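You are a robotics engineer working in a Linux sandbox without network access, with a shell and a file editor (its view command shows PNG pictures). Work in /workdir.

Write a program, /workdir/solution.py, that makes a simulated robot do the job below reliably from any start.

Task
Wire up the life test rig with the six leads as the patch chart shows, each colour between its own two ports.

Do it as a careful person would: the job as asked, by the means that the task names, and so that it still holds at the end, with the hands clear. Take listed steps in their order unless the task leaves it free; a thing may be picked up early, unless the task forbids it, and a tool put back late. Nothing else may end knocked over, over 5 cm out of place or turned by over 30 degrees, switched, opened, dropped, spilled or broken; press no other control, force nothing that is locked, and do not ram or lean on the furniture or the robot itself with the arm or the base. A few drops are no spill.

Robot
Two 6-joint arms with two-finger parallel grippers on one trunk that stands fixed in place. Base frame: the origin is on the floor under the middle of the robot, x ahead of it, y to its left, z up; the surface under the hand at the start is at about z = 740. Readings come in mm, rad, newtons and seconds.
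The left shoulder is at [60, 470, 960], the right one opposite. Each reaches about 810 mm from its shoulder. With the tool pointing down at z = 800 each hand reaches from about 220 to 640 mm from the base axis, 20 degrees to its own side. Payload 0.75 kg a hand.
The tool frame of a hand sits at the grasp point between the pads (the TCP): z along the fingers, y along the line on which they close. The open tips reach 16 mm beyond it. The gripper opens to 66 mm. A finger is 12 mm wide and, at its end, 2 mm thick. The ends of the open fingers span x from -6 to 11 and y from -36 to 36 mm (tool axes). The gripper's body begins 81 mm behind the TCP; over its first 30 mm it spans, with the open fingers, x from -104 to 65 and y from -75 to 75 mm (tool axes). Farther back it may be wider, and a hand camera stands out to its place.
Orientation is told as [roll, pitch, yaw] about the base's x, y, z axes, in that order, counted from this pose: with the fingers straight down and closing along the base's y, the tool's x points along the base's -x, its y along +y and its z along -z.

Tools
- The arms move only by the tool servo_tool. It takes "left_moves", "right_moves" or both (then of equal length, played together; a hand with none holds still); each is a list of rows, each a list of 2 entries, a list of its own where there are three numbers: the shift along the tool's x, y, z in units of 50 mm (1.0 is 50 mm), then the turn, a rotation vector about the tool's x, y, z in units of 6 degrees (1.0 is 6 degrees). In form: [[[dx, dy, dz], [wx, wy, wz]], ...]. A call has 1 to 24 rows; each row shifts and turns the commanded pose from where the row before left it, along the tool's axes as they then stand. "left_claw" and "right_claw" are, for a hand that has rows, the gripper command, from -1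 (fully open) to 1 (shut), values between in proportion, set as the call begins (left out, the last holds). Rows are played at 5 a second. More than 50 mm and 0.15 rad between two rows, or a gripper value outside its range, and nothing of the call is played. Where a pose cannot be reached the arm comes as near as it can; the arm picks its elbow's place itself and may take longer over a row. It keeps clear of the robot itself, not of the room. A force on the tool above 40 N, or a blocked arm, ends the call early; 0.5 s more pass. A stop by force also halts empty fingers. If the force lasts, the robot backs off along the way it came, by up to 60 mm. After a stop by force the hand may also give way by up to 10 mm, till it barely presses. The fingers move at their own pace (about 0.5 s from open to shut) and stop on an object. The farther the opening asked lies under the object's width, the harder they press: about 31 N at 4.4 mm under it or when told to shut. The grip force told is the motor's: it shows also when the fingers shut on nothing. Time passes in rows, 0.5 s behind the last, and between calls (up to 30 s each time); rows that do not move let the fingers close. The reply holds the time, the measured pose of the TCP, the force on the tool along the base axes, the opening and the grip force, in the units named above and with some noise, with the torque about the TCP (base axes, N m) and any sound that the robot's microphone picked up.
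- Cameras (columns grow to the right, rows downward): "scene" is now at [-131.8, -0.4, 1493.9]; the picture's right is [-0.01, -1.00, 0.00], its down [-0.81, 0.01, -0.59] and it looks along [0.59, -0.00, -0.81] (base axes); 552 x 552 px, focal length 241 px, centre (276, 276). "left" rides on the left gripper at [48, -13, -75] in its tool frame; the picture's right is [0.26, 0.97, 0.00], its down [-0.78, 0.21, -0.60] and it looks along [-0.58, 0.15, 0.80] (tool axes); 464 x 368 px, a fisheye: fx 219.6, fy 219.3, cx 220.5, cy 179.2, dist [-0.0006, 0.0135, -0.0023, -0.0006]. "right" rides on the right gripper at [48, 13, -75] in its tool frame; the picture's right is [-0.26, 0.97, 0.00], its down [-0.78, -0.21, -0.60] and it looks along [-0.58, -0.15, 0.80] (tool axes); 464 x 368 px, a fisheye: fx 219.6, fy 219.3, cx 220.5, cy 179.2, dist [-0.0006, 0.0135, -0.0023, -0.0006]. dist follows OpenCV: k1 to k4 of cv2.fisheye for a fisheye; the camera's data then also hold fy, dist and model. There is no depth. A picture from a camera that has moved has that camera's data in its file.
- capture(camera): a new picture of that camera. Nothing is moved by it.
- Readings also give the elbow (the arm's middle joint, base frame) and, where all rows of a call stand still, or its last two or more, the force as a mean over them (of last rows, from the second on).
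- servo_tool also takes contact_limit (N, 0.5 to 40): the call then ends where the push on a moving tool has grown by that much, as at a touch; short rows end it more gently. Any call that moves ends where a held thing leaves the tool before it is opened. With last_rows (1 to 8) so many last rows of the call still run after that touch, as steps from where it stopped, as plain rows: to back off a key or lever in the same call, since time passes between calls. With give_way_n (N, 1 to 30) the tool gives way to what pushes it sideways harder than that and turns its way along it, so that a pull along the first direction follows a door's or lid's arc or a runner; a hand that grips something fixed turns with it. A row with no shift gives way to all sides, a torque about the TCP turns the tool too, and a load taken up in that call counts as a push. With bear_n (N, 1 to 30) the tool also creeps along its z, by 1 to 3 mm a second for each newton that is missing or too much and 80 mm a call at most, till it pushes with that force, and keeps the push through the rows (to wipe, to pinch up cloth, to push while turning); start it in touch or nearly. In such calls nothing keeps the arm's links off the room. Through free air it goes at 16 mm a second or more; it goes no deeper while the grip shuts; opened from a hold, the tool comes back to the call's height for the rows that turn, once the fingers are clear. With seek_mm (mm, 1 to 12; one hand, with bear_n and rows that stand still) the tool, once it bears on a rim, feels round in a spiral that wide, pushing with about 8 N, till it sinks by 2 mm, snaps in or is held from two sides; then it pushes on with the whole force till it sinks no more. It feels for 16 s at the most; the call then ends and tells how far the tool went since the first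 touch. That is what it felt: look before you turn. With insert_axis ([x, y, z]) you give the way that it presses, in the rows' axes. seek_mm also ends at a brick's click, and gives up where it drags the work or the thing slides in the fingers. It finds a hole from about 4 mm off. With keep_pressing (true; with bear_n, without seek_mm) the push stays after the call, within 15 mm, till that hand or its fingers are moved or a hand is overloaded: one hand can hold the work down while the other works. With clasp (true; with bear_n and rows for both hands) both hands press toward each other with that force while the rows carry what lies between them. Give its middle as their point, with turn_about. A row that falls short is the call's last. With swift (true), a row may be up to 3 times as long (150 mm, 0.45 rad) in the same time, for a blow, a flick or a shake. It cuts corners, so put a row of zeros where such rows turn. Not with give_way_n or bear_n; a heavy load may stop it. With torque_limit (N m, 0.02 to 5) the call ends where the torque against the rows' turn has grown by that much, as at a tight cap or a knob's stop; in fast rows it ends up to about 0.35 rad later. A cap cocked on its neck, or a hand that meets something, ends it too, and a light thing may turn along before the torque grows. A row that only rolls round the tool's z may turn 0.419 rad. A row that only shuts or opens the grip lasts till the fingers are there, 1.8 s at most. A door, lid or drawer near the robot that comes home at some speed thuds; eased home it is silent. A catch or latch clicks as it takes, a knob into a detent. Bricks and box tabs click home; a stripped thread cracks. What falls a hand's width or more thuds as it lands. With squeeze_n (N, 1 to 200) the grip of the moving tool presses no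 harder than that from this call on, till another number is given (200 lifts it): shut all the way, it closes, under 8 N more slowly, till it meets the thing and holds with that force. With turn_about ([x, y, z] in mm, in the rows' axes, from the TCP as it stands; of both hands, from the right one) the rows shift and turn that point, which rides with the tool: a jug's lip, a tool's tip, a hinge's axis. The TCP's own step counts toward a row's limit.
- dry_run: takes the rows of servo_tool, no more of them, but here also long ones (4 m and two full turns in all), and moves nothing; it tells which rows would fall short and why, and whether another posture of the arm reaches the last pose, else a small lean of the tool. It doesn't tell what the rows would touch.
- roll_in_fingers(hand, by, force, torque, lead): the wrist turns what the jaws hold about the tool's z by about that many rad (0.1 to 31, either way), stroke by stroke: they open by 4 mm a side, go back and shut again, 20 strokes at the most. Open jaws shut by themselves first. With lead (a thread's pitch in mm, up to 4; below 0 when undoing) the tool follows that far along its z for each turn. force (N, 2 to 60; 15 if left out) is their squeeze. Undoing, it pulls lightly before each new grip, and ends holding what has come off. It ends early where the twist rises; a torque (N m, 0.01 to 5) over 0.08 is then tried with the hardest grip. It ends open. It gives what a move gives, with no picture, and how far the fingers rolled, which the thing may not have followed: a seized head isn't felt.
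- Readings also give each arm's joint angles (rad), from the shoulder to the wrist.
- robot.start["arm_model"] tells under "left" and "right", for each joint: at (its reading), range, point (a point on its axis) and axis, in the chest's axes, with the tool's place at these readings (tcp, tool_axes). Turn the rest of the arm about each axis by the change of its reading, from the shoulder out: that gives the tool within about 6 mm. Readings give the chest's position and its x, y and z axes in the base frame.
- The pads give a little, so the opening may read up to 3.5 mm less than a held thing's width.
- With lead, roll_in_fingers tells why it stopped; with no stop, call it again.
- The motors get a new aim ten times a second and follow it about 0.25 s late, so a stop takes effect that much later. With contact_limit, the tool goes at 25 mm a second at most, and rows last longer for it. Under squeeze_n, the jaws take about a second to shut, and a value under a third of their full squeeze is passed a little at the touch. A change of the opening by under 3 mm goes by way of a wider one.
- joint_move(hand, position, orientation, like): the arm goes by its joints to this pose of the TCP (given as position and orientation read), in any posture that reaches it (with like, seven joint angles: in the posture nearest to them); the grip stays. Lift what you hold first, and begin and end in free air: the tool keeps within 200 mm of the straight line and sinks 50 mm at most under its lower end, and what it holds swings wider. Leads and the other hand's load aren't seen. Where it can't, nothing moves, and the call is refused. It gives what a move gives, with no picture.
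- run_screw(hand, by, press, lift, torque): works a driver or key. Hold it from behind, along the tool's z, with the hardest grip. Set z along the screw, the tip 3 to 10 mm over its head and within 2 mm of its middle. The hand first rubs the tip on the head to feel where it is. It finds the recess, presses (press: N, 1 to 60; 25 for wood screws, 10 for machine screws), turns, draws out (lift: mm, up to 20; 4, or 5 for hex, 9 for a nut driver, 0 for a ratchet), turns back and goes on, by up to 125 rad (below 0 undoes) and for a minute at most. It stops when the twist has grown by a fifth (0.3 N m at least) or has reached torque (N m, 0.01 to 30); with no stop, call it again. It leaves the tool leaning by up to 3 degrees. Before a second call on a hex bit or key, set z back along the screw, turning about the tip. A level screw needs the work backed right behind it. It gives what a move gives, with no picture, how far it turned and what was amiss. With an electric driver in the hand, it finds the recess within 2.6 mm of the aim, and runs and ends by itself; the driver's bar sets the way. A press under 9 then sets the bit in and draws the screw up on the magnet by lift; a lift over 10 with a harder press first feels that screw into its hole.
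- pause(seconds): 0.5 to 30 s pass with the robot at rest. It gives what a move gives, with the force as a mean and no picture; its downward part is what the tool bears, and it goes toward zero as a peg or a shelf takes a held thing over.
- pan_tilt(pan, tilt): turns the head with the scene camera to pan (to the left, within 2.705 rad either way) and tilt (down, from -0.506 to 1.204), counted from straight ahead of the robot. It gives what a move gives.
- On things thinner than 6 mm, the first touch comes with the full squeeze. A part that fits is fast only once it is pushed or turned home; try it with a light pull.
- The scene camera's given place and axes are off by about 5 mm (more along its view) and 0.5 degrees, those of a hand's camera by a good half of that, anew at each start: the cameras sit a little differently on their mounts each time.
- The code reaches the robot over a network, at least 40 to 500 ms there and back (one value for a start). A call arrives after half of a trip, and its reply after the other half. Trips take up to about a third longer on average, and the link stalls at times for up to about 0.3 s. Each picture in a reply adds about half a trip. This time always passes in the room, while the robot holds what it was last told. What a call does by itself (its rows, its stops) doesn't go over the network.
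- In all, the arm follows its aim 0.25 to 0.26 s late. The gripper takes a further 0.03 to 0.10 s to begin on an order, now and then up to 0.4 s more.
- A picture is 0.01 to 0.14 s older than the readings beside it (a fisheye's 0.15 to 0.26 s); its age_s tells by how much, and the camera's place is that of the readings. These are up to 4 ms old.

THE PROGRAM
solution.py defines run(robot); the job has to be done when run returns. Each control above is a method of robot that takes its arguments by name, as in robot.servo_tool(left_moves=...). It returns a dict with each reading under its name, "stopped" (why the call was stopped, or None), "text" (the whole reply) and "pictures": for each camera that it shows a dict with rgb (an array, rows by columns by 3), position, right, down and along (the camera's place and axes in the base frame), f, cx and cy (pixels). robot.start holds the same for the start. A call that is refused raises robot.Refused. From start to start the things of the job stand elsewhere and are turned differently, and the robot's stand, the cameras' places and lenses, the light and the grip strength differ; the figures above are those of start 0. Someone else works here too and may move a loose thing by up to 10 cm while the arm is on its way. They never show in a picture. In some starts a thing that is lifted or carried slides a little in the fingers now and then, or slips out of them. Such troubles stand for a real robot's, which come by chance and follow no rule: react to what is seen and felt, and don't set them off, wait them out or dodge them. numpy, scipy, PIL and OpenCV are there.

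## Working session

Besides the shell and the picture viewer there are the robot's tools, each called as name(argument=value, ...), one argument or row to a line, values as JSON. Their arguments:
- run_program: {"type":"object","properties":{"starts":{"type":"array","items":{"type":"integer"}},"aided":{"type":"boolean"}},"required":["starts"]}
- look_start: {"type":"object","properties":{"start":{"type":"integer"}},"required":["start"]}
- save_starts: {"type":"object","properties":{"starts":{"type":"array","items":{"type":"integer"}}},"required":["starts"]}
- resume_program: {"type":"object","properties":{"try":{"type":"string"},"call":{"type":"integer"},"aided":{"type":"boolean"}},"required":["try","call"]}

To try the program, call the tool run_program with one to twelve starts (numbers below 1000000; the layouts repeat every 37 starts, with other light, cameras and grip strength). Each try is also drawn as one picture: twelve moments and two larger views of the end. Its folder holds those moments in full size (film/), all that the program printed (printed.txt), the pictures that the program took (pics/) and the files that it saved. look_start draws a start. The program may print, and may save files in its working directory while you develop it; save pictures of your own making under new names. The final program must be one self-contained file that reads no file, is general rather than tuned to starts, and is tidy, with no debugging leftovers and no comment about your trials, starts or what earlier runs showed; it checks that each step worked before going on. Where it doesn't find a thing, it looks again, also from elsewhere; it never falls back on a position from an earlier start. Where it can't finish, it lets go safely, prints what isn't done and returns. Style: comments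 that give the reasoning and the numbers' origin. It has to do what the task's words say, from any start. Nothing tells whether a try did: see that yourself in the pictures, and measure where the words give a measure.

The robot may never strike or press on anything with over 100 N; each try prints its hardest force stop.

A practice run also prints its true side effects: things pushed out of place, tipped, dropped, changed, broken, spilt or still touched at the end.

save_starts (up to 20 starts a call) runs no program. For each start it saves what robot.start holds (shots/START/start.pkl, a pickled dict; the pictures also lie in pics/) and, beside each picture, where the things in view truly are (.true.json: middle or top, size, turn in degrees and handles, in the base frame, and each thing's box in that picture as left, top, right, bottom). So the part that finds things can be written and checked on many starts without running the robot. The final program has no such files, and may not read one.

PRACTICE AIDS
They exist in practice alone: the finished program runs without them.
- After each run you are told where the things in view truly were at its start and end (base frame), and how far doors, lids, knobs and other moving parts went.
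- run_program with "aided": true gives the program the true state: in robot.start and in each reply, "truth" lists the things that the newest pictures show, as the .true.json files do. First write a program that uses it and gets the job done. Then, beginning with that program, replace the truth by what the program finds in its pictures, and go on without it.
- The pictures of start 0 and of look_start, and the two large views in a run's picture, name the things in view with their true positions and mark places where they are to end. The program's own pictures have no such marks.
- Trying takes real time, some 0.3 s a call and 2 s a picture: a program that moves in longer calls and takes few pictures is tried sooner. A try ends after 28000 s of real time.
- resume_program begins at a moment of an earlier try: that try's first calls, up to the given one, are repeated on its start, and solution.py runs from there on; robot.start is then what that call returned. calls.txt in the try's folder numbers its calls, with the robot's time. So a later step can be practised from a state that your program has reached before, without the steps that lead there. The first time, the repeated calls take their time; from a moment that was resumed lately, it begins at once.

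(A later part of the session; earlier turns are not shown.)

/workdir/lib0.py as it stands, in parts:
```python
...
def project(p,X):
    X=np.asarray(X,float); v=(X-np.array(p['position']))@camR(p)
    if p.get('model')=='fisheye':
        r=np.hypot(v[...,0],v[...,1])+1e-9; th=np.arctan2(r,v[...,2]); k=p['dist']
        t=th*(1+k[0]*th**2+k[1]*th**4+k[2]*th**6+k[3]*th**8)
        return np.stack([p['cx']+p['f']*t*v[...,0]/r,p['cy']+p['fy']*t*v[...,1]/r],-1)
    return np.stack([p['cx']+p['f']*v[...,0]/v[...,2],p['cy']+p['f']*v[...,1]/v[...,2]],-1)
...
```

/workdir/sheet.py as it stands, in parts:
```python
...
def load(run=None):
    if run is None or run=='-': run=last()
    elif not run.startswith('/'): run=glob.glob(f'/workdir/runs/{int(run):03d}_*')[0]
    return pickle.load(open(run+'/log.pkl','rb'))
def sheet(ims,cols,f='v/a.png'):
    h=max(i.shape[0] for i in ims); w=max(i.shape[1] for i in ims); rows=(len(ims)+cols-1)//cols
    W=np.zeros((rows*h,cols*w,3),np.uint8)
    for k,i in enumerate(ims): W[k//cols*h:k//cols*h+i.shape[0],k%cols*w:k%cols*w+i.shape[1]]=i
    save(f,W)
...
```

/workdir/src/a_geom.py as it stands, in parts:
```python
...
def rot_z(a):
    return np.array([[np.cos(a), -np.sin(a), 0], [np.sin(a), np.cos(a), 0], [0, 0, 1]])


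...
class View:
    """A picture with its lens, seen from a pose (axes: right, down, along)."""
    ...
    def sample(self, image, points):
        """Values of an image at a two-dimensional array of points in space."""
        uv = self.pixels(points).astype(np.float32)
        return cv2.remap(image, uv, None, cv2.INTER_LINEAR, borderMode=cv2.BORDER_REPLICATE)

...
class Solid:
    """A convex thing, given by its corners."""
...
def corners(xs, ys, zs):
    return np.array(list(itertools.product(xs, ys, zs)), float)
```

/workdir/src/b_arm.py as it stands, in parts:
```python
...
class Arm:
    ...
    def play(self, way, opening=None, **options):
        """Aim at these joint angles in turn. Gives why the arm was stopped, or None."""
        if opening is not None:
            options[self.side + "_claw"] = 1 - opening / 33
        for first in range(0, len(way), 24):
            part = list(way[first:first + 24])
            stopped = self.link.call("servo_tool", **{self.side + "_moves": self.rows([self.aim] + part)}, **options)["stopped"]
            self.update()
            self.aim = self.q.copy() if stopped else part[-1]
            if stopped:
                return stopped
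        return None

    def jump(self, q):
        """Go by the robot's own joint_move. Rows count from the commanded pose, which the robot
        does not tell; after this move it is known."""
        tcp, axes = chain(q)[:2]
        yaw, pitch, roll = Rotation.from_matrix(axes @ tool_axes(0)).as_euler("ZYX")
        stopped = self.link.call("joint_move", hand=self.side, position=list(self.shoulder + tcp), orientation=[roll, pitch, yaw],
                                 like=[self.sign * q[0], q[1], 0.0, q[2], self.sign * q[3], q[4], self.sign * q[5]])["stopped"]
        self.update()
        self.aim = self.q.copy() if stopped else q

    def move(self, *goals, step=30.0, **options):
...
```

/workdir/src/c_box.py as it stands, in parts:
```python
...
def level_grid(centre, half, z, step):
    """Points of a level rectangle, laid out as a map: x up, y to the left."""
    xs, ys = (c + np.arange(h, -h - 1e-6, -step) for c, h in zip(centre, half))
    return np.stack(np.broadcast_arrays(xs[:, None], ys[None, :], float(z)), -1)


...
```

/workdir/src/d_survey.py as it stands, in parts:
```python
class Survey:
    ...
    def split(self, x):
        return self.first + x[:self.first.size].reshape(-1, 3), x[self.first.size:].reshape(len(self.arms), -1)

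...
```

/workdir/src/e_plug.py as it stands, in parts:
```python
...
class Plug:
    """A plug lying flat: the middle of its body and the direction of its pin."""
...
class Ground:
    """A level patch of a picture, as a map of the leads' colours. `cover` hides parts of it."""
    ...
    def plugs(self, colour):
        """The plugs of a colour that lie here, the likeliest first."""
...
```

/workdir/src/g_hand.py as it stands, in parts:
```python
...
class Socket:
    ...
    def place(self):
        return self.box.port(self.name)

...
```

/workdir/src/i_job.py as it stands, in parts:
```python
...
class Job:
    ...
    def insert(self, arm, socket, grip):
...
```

run_program(
  starts=[4,6,9],
  aided=true,
)

```text
start 4: the program ran to its end; ended at 488 s after 319 calls; force stops 0; side effects: lt white lead a is still touched; picture: runs/020_start4/film.png
truly, at the start (base frame, mm): red lead middle [377.0, 360.0, 743.0]; red plug middle [249.0, 349.0, 746.0], turned -76.0 degrees; red plug middle [258.0, 312.0, 746.0], turned -76.0 degrees; green lead middle [407.0, -409.0, 743.0]; green plug middle [283.0, -380.0, 746.0], turned -95.0 degrees; green plug middle [280.0, -418.0, 746.0], turned -95.0 degrees; black lead middle [370.0, -126.0, 743.0]; black plug middle [248.0, -111.0, 746.0], turned -53.0 degrees; black plug middle [271.0, -141.0, 746.0], turned -53.0 degrees; yellow lead middle [358.0, 492.0, 743.0]; yellow plug middle [230.0, 488.0, 746.0], turned -80.0 degrees; yellow plug middle [237.0, 450.0, 746.0], turned -80.0 degrees; blue lead middle [549.0, 244.0, 743.0]; blue plug middle [425.0, 276.0, 746.0], turned -96.0 degrees; blue plug middle [421.0, 239.0, 746.0], turned -96.0 degrees; white lead middle [451.0,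 -323.0, 743.0]
truly, at the end (base frame, mm): red lead middle [377.0, 360.0, 743.0]; red plug middle [249.0, 349.0, 746.0], turned -76.0 degrees; red plug middle [258.0, 312.0, 746.0], turned -76.0 degrees; green lead middle [407.0, -409.0, 743.0]; green plug middle [283.0, -380.0, 746.0], turned -95.0 degrees; green plug middle [280.0, -418.0, 746.0], turned -95.0 degrees; black lead middle [370.0, -126.0, 743.0]; yellow lead middle [358.0, 492.0, 743.0]; yellow plug middle [230.0, 488.0, 746.0], turned -80.0 degrees; yellow plug middle [237.0, 450.0, 746.0], turned -80.0 degrees; blue lead middle [549.0, 244.0, 743.0]; blue plug middle [425.0, 276.0, 746.0], turned -96.0 degrees; white lead middle [392.0, -132.0, 790.0]; white plug middle [355.0, -31.0, 828.0], turned -95.0 degrees; white plug middle [331.0, -308.0, 746.0], turned 123.0 degrees; sample block middle [365.0, 42.0, 766.0], turned -94.0 degrees
filled 0

start 6: the program ran to its end; ended at 247 s after 135 calls; force stops 0; side effects: lt black lead b is still touched; picture: runs/020_start6/film.png
truly, at the start (base frame, mm): red lead middle [445.0, 419.0, 743.0]; red plug middle [334.0, 482.0, 746.0], turned -111.0 degrees; red plug middle [320.0, 447.0, 746.0], turned -111.0 degrees; green lead middle [423.0, -289.0, 743.0]; green plug middle [320.0, -213.0, 746.0], turned -118.0 degrees; green plug middle [302.0, -247.0, 746.0], turned -118.0 degrees; black lead middle [480.0, -75.0, 743.0]; black plug middle [354.0, -56.0, 746.0], turned -61.0 degrees; black plug middle [373.0, -89.0, 746.0], turned -61.0 degrees; yellow lead middle [571.0, 519.0, 743.0]; yellow plug middle [452.0, 568.0, 746.0], turned -104.0 degrees; yellow plug middle [443.0, 531.0, 746.0], turned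 -104.0 degrees; blue lead middle [499.0, 339.0, 743.0]; blue plug middle [375.0, 369.0, 746.0], turned -95.0 degrees; blue plug middle [372.0, 331.0, 746.0], turned -95.0 degrees; white lead middle [573.0, -190.0, 743.0]
truly, at the end (base frame, mm): red lead middle [445.0, 419.0, 743.0]; red plug middle [334.0, 482.0, 746.0], turned -111.0 degrees; red plug middle [320.0, 447.0, 746.0], turned -111.0 degrees; green lead middle [423.0, -289.0, 743.0]; green plug middle [320.0, -214.0, 746.0], turned -119.0 degrees; green plug middle [302.0, -247.0, 746.0], turned -118.0 degrees; black lead middle [518.0, -7.0, 815.0]; black plug middle [382.0, -14.0, 749.0], turned -53.0 degrees; black plug middle [563.0, 64.0, 827.0], turned -63.0 degrees; yellow lead middle [571.0, 519.0, 743.0]; yellow plug middle [452.0, 568.0, 746.0], turned -104.0 degrees; yellow plug middle [443.0, 531.0, 746.0], turned -104.0 degrees; blue lead middle [499.0, 339.0, 743.0]; blue plug middle [375.0, 369.0, 746.0], turned -95.0 degrees; blue plug middle [372.0, 331.0, 746.0], turned -95.0 degrees; white lead middle [573.0, -190.0, 743.0]
filled 0

start 9: the program ran to its end; ended at 415 s after 221 calls; force stops 1, the hardest at 40 N; side effects: lt white lead a is still touched; picture: runs/020_start9/film.png
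truly, at the start (base frame, mm): red lead middle [378.0, 381.0, 743.0]; red plug middle [265.0, 417.0, 746.0], turned -117.0 degrees; red plug middle [248.0, 383.0, 746.0], turned -117.0 degrees; green lead middle [568.0, -310.0, 743.0]; green plug middle [440.0, -318.0, 746.0], turned -77.0 degrees; green plug middle [448.0, -356.0, 746.0], turned -77.0 degrees; black lead middle [437.0, -166.0, 743.0]; black plug middle [335.0, -92.0, 746.0], turned -123.0 degrees; black plug middle [314.0, -124.0, 746.0], turned -123.0 degrees; yellow lead middle [405.0, 520.0, 743.0]; yellow plug middle [277.0, 534.0, 746.0], turned -88.0 degrees; yellow plug middle [278.0, 496.0, 746.0], turned -88.0 degrees; blue lead middle [457.0, 338.0, 743.0]; blue plug middle [330.0, 352.0, 746.0], turned -88.0 degrees; blue plug middle [331.0, 314.0, 746.0], turned -88.0 degrees; white lead middle [589.0, -242.0, 743.0]
truly, at the end (base frame, mm): red lead middle [378.0, 381.0, 743.0]; red plug middle [265.0, 417.0, 746.0], turned -117.0 degrees; red plug middle [248.0, 383.0, 746.0], turned -117.0 degrees; green lead middle [568.0, -310.0, 743.0]; green plug middle [440.0, -318.0, 746.0], turned -77.0 degrees; green plug middle [448.0, -356.0, 746.0], turned -77.0 degrees; black lead middle [443.0, -171.0, 743.0]; black plug middle [341.0, -101.0, 746.0], turned -121.0 degrees; black plug middle [323.0, -124.0, 746.0], turned -130.0 degrees; yellow lead middle [405.0, 520.0, 743.0]; yellow plug middle [277.0, 534.0, 746.0], turned -88.0 degrees; yellow plug middle [278.0, 496.0, 746.0], turned -88.0 degrees; blue lead middle [457.0, 338.0, 743.0]; blue plug middle [330.0, 352.0, 746.0], turned -88.0 degrees; blue plug middle [331.0, 314.0, 746.0], turned -88.0 degrees; white lead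 middle [452.0, -89.0, 807.0]
filled 0
```

```bash
cd /workdir; for d in runs/020*; do echo $d; grep -E "^(==|TROUBLE|CRASH|END|Trace|  File|[A-Za-z]*Error)|pressed" $d/log.txt | cut -c1-150 | tr '\n' ';' | sed 's/ \+/ /g; s/#[0-9]* pic//g; s/ lead in//g'; echo; done
```

```text
runs/020_start4
== black counter COM;TROUBLE the fingers closed to 0.0 mm, not on a plug;== black counter COM;TROUBLE the fingers closed to 0.0 mm, not on a plug;== black counter COM;TROUBLE the fingers closed to 0.1 mm, not on a plug;== black battery NEG;TROUBLE the fingers closed to 0.0 mm, not on a plug;== black battery NEG;TROUBLE the fingers closed to 0.1 mm, not on a plug;== black battery NEG;TROUBLE the fingers closed to 0.0 mm, not on a plug;== white sample C;TROUBLE the robot refused servo_tool: row 1 steps farther than a row can; nothing moved;CRASH Traceback (most recent call last):; File "/workdir/dev.py", line 63, in go; File "/workdir/src/i_job.py", line 399, in work; File "/workdir/src/i_job.py", line 384, in let_go; File "/workdir/src/b_arm.py", line 165, in play; File "/workdir/dev.py", line 22, in call; File "/workdir/src/b_arm.py", line 58, in call;END 0 cpu 60.96;
runs/020_start6
== black counter COM;TROUBLE the plug lies otherwise than it seemed;== black counter COM;TROUBLE the fingers closed to 0.0 mm, not on a plug;== black counter COM;TROUBLE the robot refused servo_tool: row 1 steps farther than a row can; nothing moved;CRASH Traceback (most recent call last):; File "/workdir/dev.py", line 63, in go; File "/workdir/src/i_job.py", line 399, in work; File "/workdir/src/i_job.py", line 384, in let_go; File "/workdir/src/b_arm.py", line 165, in play; File "/workdir/dev.py", line 22, in call; File "/workdir/src/b_arm.py", line 58, in call;END 0 cpu 31.98;
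runs/020_start9
== black counter COM;TROUBLE the fingers closed to 0.1 mm, not on a plug;== black counter COM;TROUBLE the plug is gone;== black counter COM;TROUBLE the fingers closed to 0.1 mm, not on a plug;== black battery NEG;TROUBLE the fingers closed to 0.0 mm, not on a plug;== black battery NEG;TROUBLE the fingers closed to 0.0 mm, not on a plug;== black battery NEG;TROUBLE the plug lies otherwise than it seemed;== white sample C;  46 right pressed False 0.6;TROUBLE the robot refused servo_tool: row 1 steps farther than a row can; nothing moved;CRASH Traceback (most recent call last):; File "/workdir/dev.py", line 63, in go; File "/workdir/src/i_job.py", line 399, in work; File "/workdir/src/i_job.py", line 384, in let_go; File "/workdir/src/b_arm.py", line 165, in play; File "/workdir/dev.py", line 22, in call; File "/workdir/src/b_arm.py", line 58, in call;END 0 cpu 63.56;
```

```bash
cd /workdir; cat > sh.py <<'E'
import sys,glob,pickle,cv2,numpy as np
from sheet import sheet
def rundir(r):
    if '_' in r: a,b=r.split('_'); return f'/workdir/runs/{int(a):03d}_start{b}'
    return glob.glob(f'/workdir/runs/{int(r):03d}_*')[0]
def pics(r):
    out=[]; f=open((r if r.startswith(('/','runs')) else rundir(r))+'/pics.pkl','rb')
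    while True:
        try: out.append(pickle.load(f))
        except Exception: return out
def dec(p): p=dict(p); p['rgb']=cv2.imdecode(p['rgb'],1); return p
if __name__=='__main__':
    from lib0 import project
    sc=float(sys.argv[1]); cols=int(sys.argv[2]); ims=[]
    for a in sys.argv[3:]:
        if '_' in a: P=pics(a); r=a; continue
        for i in (range(*map(int,a.split(':'))) if ':' in a else [int(a)]):
            if i>=len(P): break
            p=dec(P[i]); im=p['rgb']
            if p['cam']=='scene':
                c=project(p,[400,50,780]).astype(int); im=cv2.resize(im[c[1]-95:c[1]+55,c[0]-95-30:c[0]+95+30],(464,int(464*150/250)),interpolation=cv2.INTER_CUBIC)
            else: im=im[::-1,::-1]
            im=cv2.resize(im,None,fx=sc,fy=sc,interpolation=cv2.INTER_CUBIC)
            cv2.putText(im,f"{r} {i%len(P)} {p['cam'][0]} {p['tag']}",(5,14),0,0.5,(255,255,0),2); ims.append(im)
    sheet(ims,cols)
E
head -75 runs/020_start4/log.txt | cut -c1-260; python3 sh.py 0.95 4 20_4 1:11 12:18
```

```text
    #1 [2.0] l n=0 (291 500 1016) F (9.0 1.00 6.0) op 66.00  
    #2 [3.9] r n=0 (292 -499 1016) F (11.0 -1.00 3.0) op 66.20  
    #5 pic 0 scene 
sample 0.81 (370 47.5 -0.06)
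battery 0.93 (520 120 0.24)
counter 0.84 (508 -75 0.00)
chart 0.57 (674 1.06 -0.10) front 215.00
    #6 [17.9] l n=17 (399 58 900) F (-13.0 15.0 -2.00) op 66.00  
    #7 [18.7] l n=1 (399 56 900) F (-13.0 17.0 -2.00) op 66.00  
    #8 pic 1 left 
survey 20
    #9 [22.2] l n=8 (520 146 914) F (17.0 -13.0 -0.00) op 66.00  
    #10 [23.0] l n=1 (520 146 914) F (17.0 -14.0 1.00) op 66.00  
    #11 pic 2 left 
survey 10
    #12 [28.0] l n=17 (441 58 891) F (0.00 -1.00 4.0) op 66.00  
    #13 [28.8] l n=1 (441 58 890) F (1.00 -2.00 4.0) op 66.00  
    #14 pic 3 left 
survey 20
    #15 [35.4] l n=24 (373 114 899) F (8.0 -7.0 -4.0) op 66.00  
    #16 [37.2] l n=6 (355 122 874) F (1.00 -2.00 4.0) op 66.00  
    #17 [38.0] l n=1 (355 122 873) F (1.00 0.00 4.0) op 66.00  
    #18 pic 4 left 
survey 23
    #19 [45.0] l n=24 (435 27.1 948) F (-8.0 13.0 -2.00) op 66.00  
    #20 [47.7] l n=11 (465 -28.0 972) F (-6.0 18.0 1.00) op 66.00  
    #21 [48.5] l n=1 (465 -28.4 973) F (-6.0 16.0 1.00) op 66.00  
    #22 pic 5 left chart
    #23 [53.9] l n=23 (283 505 1028) F (9.0 1.00 2.00) op 66.00  
    #24 [57.9] r n=17 (357 23.9 903) F (-9.0 -18.0 -1.00) op 66.20  
    #25 [58.7] r n=1 (358 25.8 903) F (-11.0 -19.0 -2.00) op 66.20  
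    #26 pic 6 right 
survey 21
    #27 [62.7] r n=9 (498 -102 916) F (2.00 2.00 -6.0) op 66.20  
    #28 [63.5] r n=1 (498 -102 916) F (1.00 3.0 -5.0) op 66.20  
    #29 pic 7 right 
survey 20
    #30 [69.2] r n=16 (443 -28.1 894) F (3.0 4.0 4.0) op 66.20  
    #31 [69.9] r n=1 (443 -27.9 894) F (2.00 2.00 4.0) op 66.20  
    #32 pic 8 right 
survey 20
    #33 [77.3] r n=24 (374 -34.8 907) F (10.0 11.0 -5.0) op 66.20  
    #34 [78.5] r n=3 (370 -35.3 888) F (0.00 0.00 4.0) op 66.20  
    #35 [79.2] r n=1 (370 -35.7 886) F (-1.00 -1.00 4.0) op 66.20  
    #36 pic 9 right 
survey 20
    #37 [86.7] r n=24 (441 -1.90 951) F (-8.0 -17.0 -1.00) op 66.20  
    #38 [88.9] r n=8 (469 9.7 963) F (-7.0 -20.0 1.00) op 66.20  
    #39 [89.7] r n=1 (469 9.8 964) F (-6.0 -18.0 0.00) op 66.20  
    #40 pic 10 right chart
boxes [(366 40.3 -0.08) (517 112 0.23) (504 -83 -0.00)] shift (-3.3 -7.7) [(0.01 -0.01 0.01 -0.06 -0.03 0.00 0.90 1.30 0.05 2.46 -1.52 -1.92 0.00 -0.00 0.00) (0.00 0.00 0.00 -0.02 -0.01 -0.02 -0.00 0.77 0.36 -3.6 0.82 2.59 0.00 -0.00 -0.00)]
== black lead in counter COM
    #41 [97.5] r n=23 (287 -494 1028) F (11.0 -2.00 2.00) op 66.20  
    #42 pic 11 scene 
scene black [[(461 91 746) -1.56 0.91] [(270 -143 746) -2.57 0.87] [(453 -6.2 746) 1.54 0.82] [(246 -111 746) -2.65 0.78] [(531 18.2 746) 0.04 0.77] [(453 -164 746) -1.65 0.64]]
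    #43 [101.5] l n=14 (462 108 879) F (1.00 -1.00 4.0) op 66.00  
    #44 [102.3] l n=1 (462 108 877) F (-3.0 3.0 4.0) op 66.00  
    #45 pic 12 left 
inspect left (461 91 746) [[(454 153 746) 1.77 0.76] [(432 105 746) 1.43 0.57] [(484 19.2 746) 2.39 0.53]]
    #46 [106.3] l n=14 (286 511 1027) F (9.0 1.00 2.00) op 66.00  
    #47 [110.1] r n=15 (300 -130 884) F (0.00 -0.00 4.0) op 66.20  
    #48 [110.8] r n=1 (300 -130 883) F (-2.00 -0.00 4.0) op 66.20  
    #49 pic 13 right 
inspect right (270 -143 746) [[(296 -123 746) -2.76 0.52] [(275 -93 746) 0.89 0.51] [(253 -119 746) -2.28 0.48]]
    #50 [113.8] r n=7 (432 -44.3 875) F (-4.0 -3.0 2.00) op 66.20  
    #51 [114.5] r n=1 (432 -44.0 874) F (-4.0 -4.0 2.00) op 66.20  
    #52 pic 14 right 
inspect right (453 -6.2 746) []
    #53 [119.0] r n=17 (288 -502 1022) F (7.0 -1.00 -0.00) op 66.20  
    #54 [122.6] l n=15 (505 63 869) F (-1.00 1.00 3.0) op 66.00  
    #55 [123.4] l n=1 (505 63 867) F (-5.0 3.0 3.0) op 66.00  
    #56 pic 15 left 
inspect left (531 18.2 746) [[(477 12.5 746) 3.04 0.69] [(584 -20.0 746) -0.71 0.64] [(469 74 746) 1.87 0.57]]
    #57 [127.8] l n=15 (287 509 1027) F (8.0 1.00 2.00) op 66.00  
    #58 [131.7] r n=16 (482 -158 885) F (3.0 2.00 5.0) op 66.20  
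```

View /workdir/v/a.png

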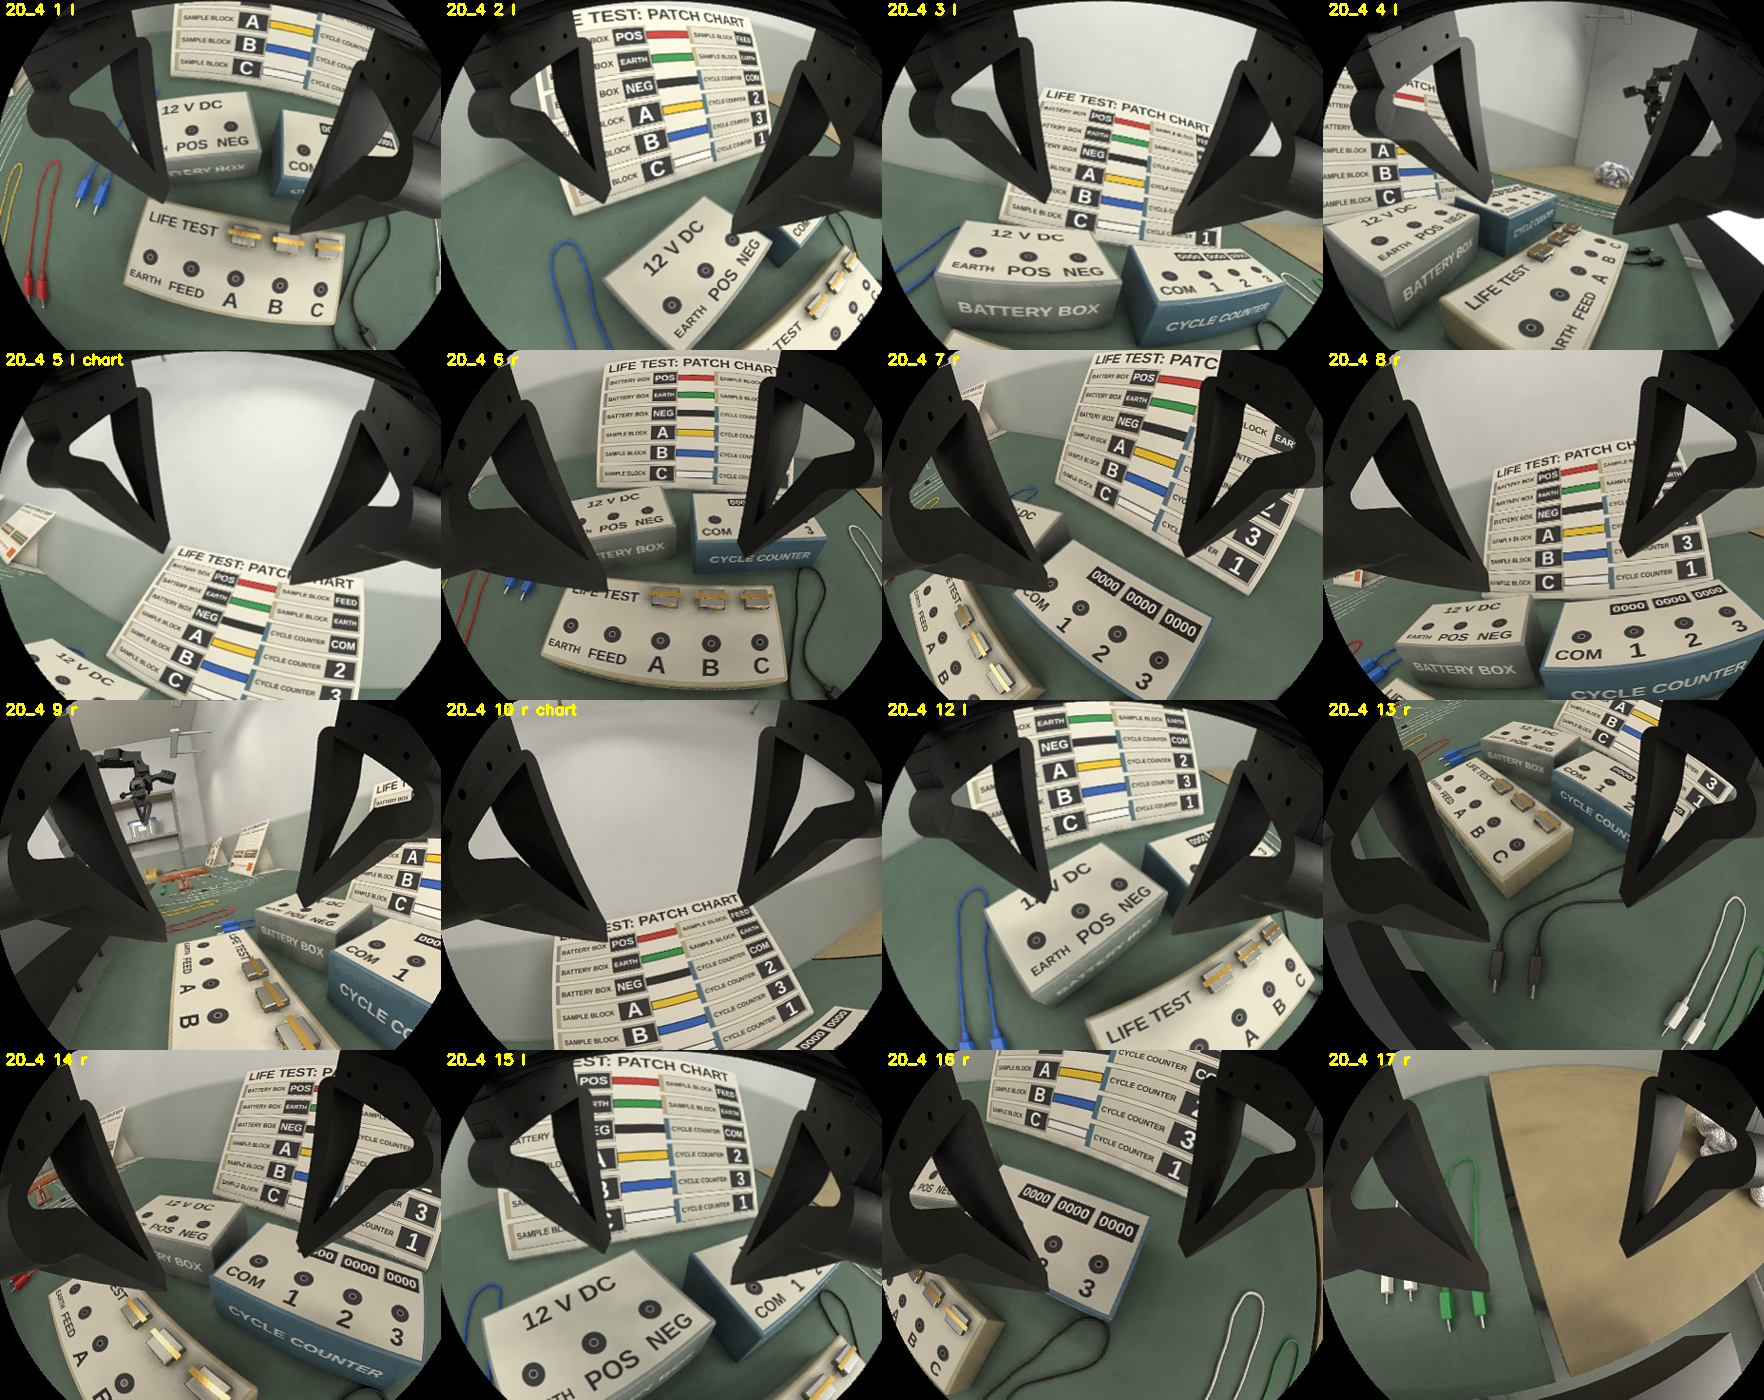

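```bash
cd /workdir; grep -A45 "== white" runs/020_start4/log.txt | tail -24 | cut -c1-200; grep -E "^(inspect|hover|scene black|plan)" runs/020_start6/log.txt runs/020_start9/log.txt | cut -c1-200 | cut -d: -f2 | head -24
cat > t_blk.py <<'E'
from dev import *
from sh import *
ims=[]
def vw(p): return View(p,*p['view'])
for r,i,c in (('20_4',13,(270,-130)),('20_6',None,(365,-70)),('20_9',None,(325,-108))):
    P=pics(r)
    if i is None: i=min((k for k in range(12,len(P)) if P[k]['cam']!='scene'),key=lambda k:norm(P[k]['pose'][0]-[*c,880]))
    for k in (i,11):
        V=vw(dec(P[k])); g=level_grid(c,(110,110),746.5,1.0); rgb=V.sample(V.rgb,g).astype(np.float32); L=np.log(rgb+6)
        ms=[L.mean(2),L[...,0]-L[...,1],L[...,2]-L[...,1]]
        ims+=[np.clip(rgb*2,0,255).astype(np.uint8)]+[np.repeat(np.clip(128+s*(m-np.median(m)),0,255).astype(np.uint8)[...,None],3,2) for m,s in zip(ms,(150,400,400))]
    print(r,i)
sheet(ims,8)
E
python3 t_blk.py
```

```text
insert white lead in sample C right (1.30 0.69 1.64 -1.15 1.03 2.18)
    #297 [468.2] r n=24 (341 -44.9 912) F (-3.0 -14.0 2.00) op 12.10  
    #298 [469.4] r n=3 (340 -41.0 848) F (0.00 1.00 4.0) op 12.10  
    #299 [470.2] r n=1 (341 -41.3 847) F (-0.00 -1.00 4.0) op 12.10  
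    #300 pic 78 right high
sight 5 goal (-1.10 1.76 0.58) tip (25.8 -1.60 31.4) 0.75 tip-goal (3.8 5.0 20.9)
    #301 [471.8] r n=2 (339 -42.5 834) F (1.00 3.0 3.0) op 12.10  
    #302 [472.9] r n=3 (339 -42.0 833) F (2.00 2.00 3.0) op 12.10  
stroke (2.76 9.8 7.6)
    #303 [474.1] r n=3 (340 -41.9 833) F (1.00 2.00 3.0) op 12.10  
stroke (3.1 9.7 8.1)
    #304 [475.3] r n=3 (339 -41.9 833) F (2.00 3.0 4.0) op 12.10  
stroke (1.57 9.3 7.3)
    #305 [476.4] r n=3 (339 -41.7 833) F (1.00 2.00 4.0) op 12.10  
stroke (2.18 8.9 8.1)
    #306 [477.6] r n=3 (340 -42.4 833) F (2.00 3.0 3.0) op 12.10  
stroke (4.2 9.1 7.7)
    #307 [478.8] r n=3 (340 -43.2 832) F (2.00 3.0 3.0) op 12.10  
stroke (4.8 7.8 6.3)
    #308 [479.6] r n=1 (340 -43.4 831) F (0.00 2.00 4.0) op 12.10  
    #309 pic 79 right low
sight 6 goal (-0.99 1.87 0.75) tip (25.5 -1.40 31.2) 0.79 tip-goal (2.58 1.95 5.2)
    #310 [481.2] r n=3 (350 -34.1 843) F (1.00 4.0 2.00) op 12.10  
stroke (19.3 7.5 50)
scene black [[(372 -85 746) -2.67 0.90] [(355 -52 746) -2.67 0.88] [(237 -372 746) -3.13 0.77] [(513 254 746) 1.53 0.75] [(365 352 746) -3.07 0.72] [(515 118 746) -1.39 0.61]]
inspect right (372 -85 746) [[(375 -86 746) -2.61 0.63] [(380 -40.1 746) 0.73 0.55]]
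plan black lead in counter COM right (375 -86 746) -2.61 0 0.35 [(420 -40.0 746) 1.57 right]
hover [[(-1.53 0.13 0.00) -0.00 0.71]]
inspect right (420 -40.0 746) [[(419 -93 746) 1.71 0.62] [(389 31.6 746) 3.10 0.49] [(448 33.4 746) -0.03 0.46] [(428 -23.6 746) 1.55 0.45]]
plan black lead in counter COM right (419 -93 746) 1.71 0 0.65 None
hover [[(-4.6 -4.2 0.00) -0.64 0.56]]
scene black [[(351 -52 746) -3.10 0.90] [(422 -30.1 746) 1.60 0.82] [(238 -372 746) -3.14 0.79] [(513 253 746) 1.54 0.75] [(365 352 746) -3.06 0.70] [(515 119 746) -1.39 0.64]]
inspect right (351 -52 746) [[(359 -47.0 746) 2.95 0.68] [(419 -98 746) -1.74 0.55] [(422 -32.2 746) 1.74 0.49]]
plan black lead in counter COM right (359 -47.0 746) 2.95 0 0.35 [(360 -40.0 746) 2.36 right]
hover [[(1.46 -0.33 0.00) 0.02 0.71]]
scene black [[(351 -54 746) -3.13 0.90] [(421 -30.6 746) 1.73 0.84] [(238 -372 746) -3.14 0.78] [(513 254 746) 1.53 0.75] [(365 352 746) -3.10 0.71] [(515 118 746) -1.39 0.63]]
inspect right (351 -54 746) [[(358 -48.6 746) 2.96 0.66] [(422 -99 746) -1.77 0.59] [(423 -32.1 746) 1.77 0.50]]
plan black lead in counter COM right (358 -48.6 746) 2.96 0 0.35 [(360 -40.0 746) 2.36 right]
hover [[(-0.02 -0.26 0.00) 0.00 0.75]]
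inspect right (360 -40.0 746) [[(430 -47.9 746) 1.86 0.66] [(392 -76 746) 1.59 0.58] [(432 -113 746) 1.03 0.55] [(389 33.2 746) -3.09 0.51]]
plan black lead in counter COM right (430 -47.9 746) 1.86 0 0.65 None
hover [[(-9.7 -4.7 0.00) -0.05 0.60]]
scene black [[(238 -431 746) -3.09 0.79] [(340 -94 746) 2.49 0.75] [(645 63 746) 1.41 0.67] [(314 -126 746) 2.56 0.65] [(460 240 746) -1.68 0.60] [(646 14.8 746) -1.45 0.57]]
inspect right (238 -431 746) [[(264 -429 746) -2.79 0.54] [(190 -414 746) -0.81 0.53]]
inspect right (340 -94 746) [[(327 -121 746) 2.26 0.68] [(346 -86 746) 2.31 0.65] [(374 -159 746) 2.79 0.59] [(392 -126 746) 2.77 0.53]]
plan black lead in counter COM right (327 -121 746) 2.26 0 0.65 None
hover [[(-2.06 -0.41 0.00) -0.01 0.75]]
scene black [[(238 -431 746) -3.10 0.79] [(645 64 746) 1.41 0.67] [(341 -94 746) 2.47 0.65] [(460 242 746) -1.65 0.60] [(324 -122 746) 2.46 0.59] [(479 72 746) -1.43 0.56]]
20_4 13
20_6 21
20_9 34
```

View /workdir/v/a.png

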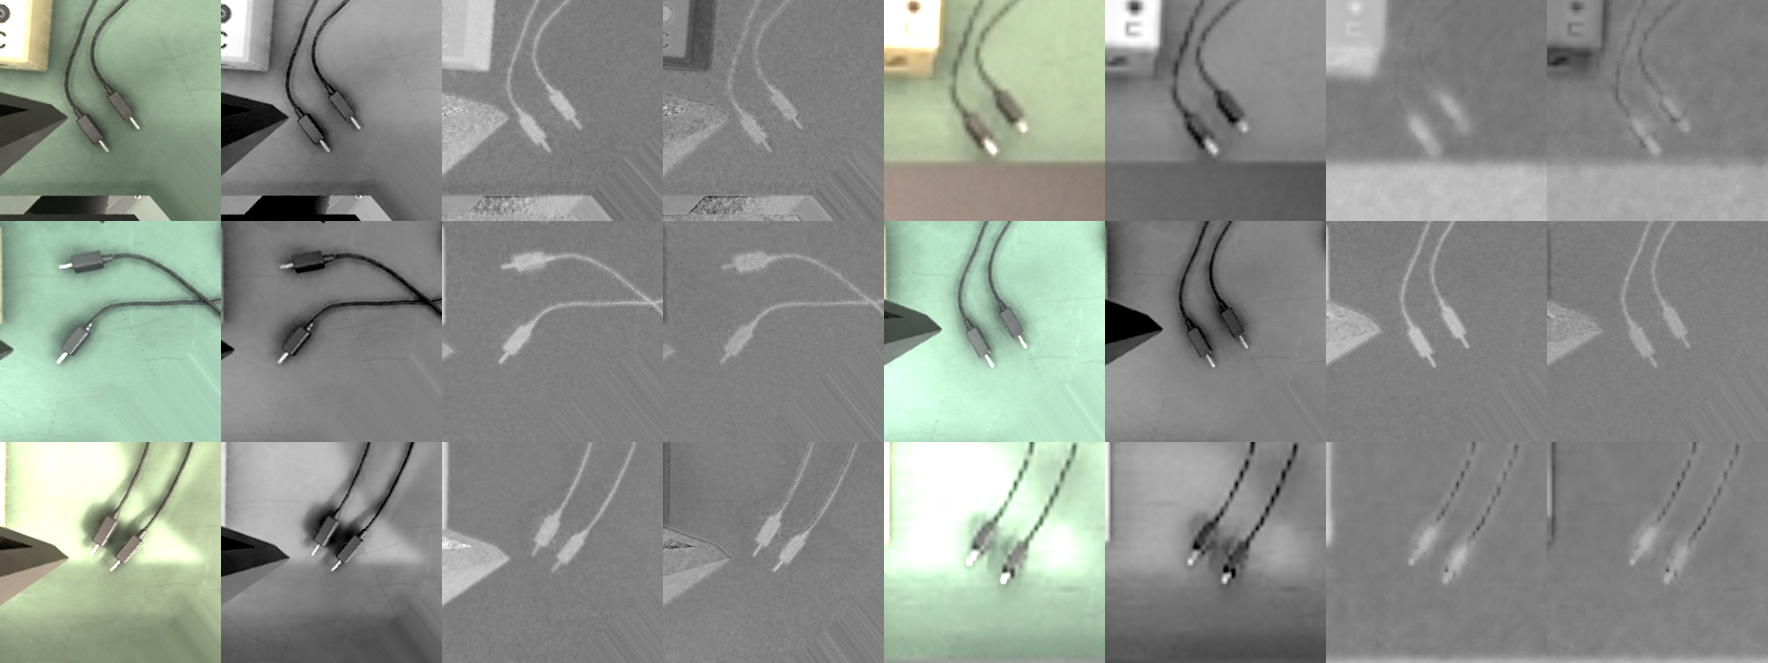

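```bash
cd /workdir; sed -n 300,304p runs/020_start4/calls.txt | cut -c1-400; grep -A60 "^insert" runs/020_start9/log.txt | cut -c1-170 | grep -v "^    #.* n=[13] .*op 1[0-9.]*  $"; cat > solution.py <<'E'
import sys; sys.path.insert(0,'/workdir')
from dev import *
def run(robot):
    print(robot.start['text'][-500:])
    r=robot.dry_run(right_moves=[[[0,0,-0.2],[0,0,0]],[[0,0,-0.2],[0,0,0]]]); print(r['text'])
    r=robot.servo_tool(right_moves=[[[0,0,-0.2],[0,0,0]],[[0,0,-0.2],[0,0,0]]]); print(r['text'])
E
```

```text
300 470.3 s capture
301 471.8 s servo_tool
302 472.9 s servo_tool
303 474.1 s servo_tool
304 475.3 s servo_tool
insert white lead in sample C right (1.29 0.85 1.31 -1.12 1.01 1.92)
    #178 [363.5] r n=24 (366 31.4 902) F (0.00 3.0 3.0) op 11.60  
    #179 [364.6] r n=2 (366 31.6 851) F (-1.00 1.00 4.0) op 11.60  
    #181 pic 43 right high
sight 7 goal (-0.47 0.55 0.49) tip (23.1 -0.60 30.1) 0.64 tip-goal (4.8 5.7 27.3)
stroke (0.79 13.9 -3.8)
stroke (0.93 11.1 -1.25)
stroke (0.55 7.3 2.87)
stroke (-2.39 7.3 -3.1)
stroke (-0.22 6.5 0.75)
    #189 pic 44 right low
sight 8 goal (-0.38 0.83 0.57) tip (22.8 -0.60 29.9) 0.79 tip-goal (-0.72 0.43 3.2)
stroke (1.51 7.8 -4.3)
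stroke (1.15 7.3 -7.6)
stroke (0.57 7.5 -1.16)
    #194 pic 45 right low
sight 8 goal (-0.52 0.74 0.61) tip (23.0 -0.60 30.0) 0.81 tip-goal (-0.18 0.88 3.0)
entry (-1.02 -2.18 -0.55)
    #196 [385.5] r n=2 (361 24.7 822) F (-0.00 5.0 5.0) op 11.60  
push 3 (-0.27 -2.51 -0.49)
    #197 [386.6] r n=2 (361 24.6 822) F (2.00 7.0 7.0) op 11.60  
push 6 (-0.28 -2.72 -0.63)
    #198 pic 46 right pressed False 0.6
    #199 [388.3] r n=2 (361 24.5 822) F (3.0 12.0 -2.00) op 11.60  
    #200 [390.7] r n=8 (362 26.7 843) F (0.00 -2.00 -7.0) op 11.60  
    #202 pic 47 right high
sight 6 goal (-0.33 0.61 0.74) tip (21.9 -1.11 32.1) 0.65 tip-goal (3.3 0.11 20.3)
    #203 [394.0] r n=4 (360 28.6 836) F (-5.0 -13.0 3.0) op 11.60  
stroke (0.23 21.8 -18.3)
stroke (-1.63 22.8 -17.1)
stroke (-1.01 22.7 -15.8)
stroke (1.13 23.0 -18.8)
stroke (0.49 22.3 -17.4)
stroke (0.10 21.5 -15.8)
    #211 pic 48 right low
sight 8 goal (-0.50 0.61 0.65) tip (22.4 -1.31 32.4) 0.77 tip-goal (-0.99 -2.56 5.5)
stroke (0.62 41.1 -84)
stroke (0.45 42.9 -87)
```

resume_program(
  try="020_start4",
  call=304,
  aided=true,
)

```text
start 4: the program ran to its end; ended at 475 s after 2 calls; force stops 0; side effects: lt white lead a is still touched; picture: runs/021_start4/film.png
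truly, at the start (base frame, mm): red lead middle [377.0, 360.0, 743.0]; red plug middle [249.0, 349.0, 746.0], turned -76.0 degrees; red plug middle [258.0, 312.0, 746.0], turned -76.0 degrees; green lead middle [407.0, -409.0, 743.0]; green plug middle [283.0, -380.0, 746.0], turned -95.0 degrees; green plug middle [280.0, -418.0, 746.0], turned -95.0 degrees; black lead middle [370.0, -126.0, 743.0]; black plug middle [248.0, -111.0, 746.0], turned -53.0 degrees; black plug middle [271.0, -141.0, 746.0], turned -53.0 degrees; yellow lead middle [358.0, 492.0, 743.0]; yellow plug middle [230.0, 488.0, 746.0], turned -80.0 degrees; yellow plug middle [237.0, 450.0, 746.0], turned -80.0 degrees; blue lead middle [549.0, 244.0, 743.0]; blue plug middle [425.0, 276.0, 746.0], turned -96.0 degrees; blue plug middle [421.0, 239.0, 746.0], turned -96.0 degrees; white lead middle [451.0, -323.0, 743.0]
truly, at the end (base frame, mm): red lead middle [377.0, 360.0, 743.0]; red plug middle [249.0, 349.0, 746.0], turned -76.0 degrees; red plug middle [258.0, 312.0, 746.0], turned -76.0 degrees; green lead middle [407.0, -409.0, 743.0]; green plug middle [283.0, -380.0, 746.0], turned -95.0 degrees; black lead middle [370.0, -126.0, 743.0]; black plug middle [248.0, -111.0, 746.0], turned -53.0 degrees; black plug middle [271.0, -141.0, 746.0], turned -53.0 degrees; yellow lead middle [358.0, 492.0, 743.0]; yellow plug middle [230.0, 488.0, 746.0], turned -80.0 degrees; yellow plug middle [237.0, 450.0, 746.0], turned -80.0 degrees; blue lead middle [549.0, 244.0, 743.0]; blue plug middle [425.0, 276.0, 746.0], turned -96.0 degrees; blue plug middle [421.0, 239.0, 746.0], turned -96.0 degrees; white lead middle [385.0, -131.0, 787.0]; white plug middle [328.0, -42.0, 815.0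], turned -94.0 degrees
1258.3]
right_position: [339.1, -42.7, 832.5]
right_orientation: [0.056, -0.926, -0.152]
right_ft_force: [0.3, 2.8, 3.5]
right_ft_torque: [-0.02, 0.05, -0.03]
right_opening: 12.0
right_grasp_force: 25.2
right_joint angles: [1.306, 0.684, 0.0, 1.63, -1.159, 1.031, 2.178]
right_elbow: [121.6, -241.7, 1155.9]
right joints allow a turn about the tool's z of: [0.873, -2.793]
chest position: [-0.3, 0.0, 960.1]
chest axes: [[1.0, 0.0, 0.0], [0.0, 1.0, 0.0], [0.0, 0.0, 1.0]]
head pan, tilt: [0.0, 0.941]
every row is in reach
clock: 475.4
left_position: [283.9, 509.8, 1031.1]
left_orientation: [0.058, 0.005, -0.011]
left_ft_force: [1.8, -0.3, 0.0]
left_ft_torque: [-0.01, -0.05, 0.02]
left_opening: 66.0
left_grasp_force: 0.1
left_joint angles: [-0.124, -0.433, 0.0, 2.094, -0.059, 1.48, -0.131]
left_elbow: [-9.4, 461.4, 1258.3]
right_position: [322.4, -43.9, 829.1]
right_orientation: [0.012, -0.929, -0.112]
right_ft_force: [3.8, 9.7, -5.9]
right_ft_torque: [0.22, 0.12, 0.3]
right_opening: 12.0
right_grasp_force: 24.4
right_joint angles: [1.34, 0.682, 0.0, 1.646, -1.143, 1.058, 2.18]
right_elbow: [112.4, -241.8, 1154.7]
right joints allow a turn about the tool's z of: [0.873, -2.443]
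chest position: [-0.3, 0.0, 960.1]
chest axes: [[1.0, 0.0, 0.0], [0.0, 1.0, 0.0], [0.0, 0.0, 1.0]]
head pan, tilt: [0.0, 0.941]
```

```bash
cd /workdir; python3 - <<'E'
s=open('src/b_arm.py').read()
s=s.replace("self.aim = self.q.copy() if stopped else part[-1]","self.aim = np.array(self.q if stopped else part[-1])").replace("self.aim = self.q.copy() if stopped else q\n","self.aim = np.array(self.q if stopped else q)\n")
open('src/b_arm.py','w').write(s)
E
cat > t_blk.py <<'E'
from dev import *
from sh import *
def stat(V,pl,name):
    g=level_grid(pl.place[:2],(60,60),750,1.0); L=np.log(V.sample(V.rgb,g).astype(np.float32)+6)
    own=np.abs((g-pl.place)@rot_z(pl.angle)); m=(own[...,0]<11)&(own[...,1]<3)
    F=np.stack([L.mean(2),L[...,0]-L[...,1],L[...,2]-L[...,1]],-1); bg=np.median(F.reshape(-1,3),0)
    print(name,pl.colour,'d',F[m].mean(0)-bg,'bg',bg,'noise',1.48*np.median(np.abs(F-bg).reshape(-1,3),0))
PO=pickle.load(open('boxes.pkl','rb'))
for s in (1,3,5,7,8,10,11):
    p=pickle.load(open(f'runs/017_start{s}/log.pkl','rb'))[1][0]; V=View(p)
    for c in ('black','white'):
        T=[t for t in p['truth'] if t['name']==c+' plug']
        if not T: continue
        f=Ground(V,T[0]['centre'],(25,25),[Solid(corners((0,1),(0,1),(0,1)))]).plugs(c)
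        if f: stat(V,f[0],f's{s}')
for r,i,c,pl,a in (('20_4',13,'black',(273,-142),-2.5),('20_9',34,'black',(327,-121),2.4),('20_6',11,'black',(375,-86),-2.61)):
    p=dec(pics(r)[i]); stat(View(p,*p['view']),Plug(c,[*pl,746],a,1),r)
E
python3 t_blk.py
```

```text
s1 black d [-0.28  0.11  0.06] bg [ 4.39 -0.06 -0.21] noise [0.12 0.03 0.04]
s3 black d [-0.46  0.13  0.09] bg [ 4.47 -0.16 -0.13] noise [0.09 0.01 0.01]
s3 white d [0.79 0.16 0.1 ] bg [ 4.48 -0.16 -0.12] noise [0.13 0.02 0.01]
s5 black d [-0.6   0.12  0.07] bg [ 4.25 -0.13 -0.2 ] noise [0.17 0.02 0.03]
s7 black d [-0.61  0.11  0.03] bg [ 4.31 -0.1  -0.21] noise [0.05 0.01 0.01]
s8 black d [-0.4   0.1   0.08] bg [ 4.5  -0.16 -0.16] noise [0.17 0.02 0.02]
s10 black d [-0.38  0.13  0.08] bg [ 4.52  0.   -0.25] noise [0.11 0.01 0.01]
s11 black d [-0.47  0.14  0.09] bg [ 4.7  -0.13 -0.16] noise [0.13 0.01 0.01]
20_4 black d [-0.24  0.16  0.09] bg [ 4.25 -0.13 -0.15] noise [0.17 0.01 0.01]
20_9 black d [-0.37  0.14  0.12] bg [ 4.55 -0.08 -0.2 ] noise [0.18 0.01 0.01]
20_6 black d [-0.41  0.16  0.1 ] bg [ 4.65 -0.19 -0.12] noise [0.09 0.01 0.01]
```

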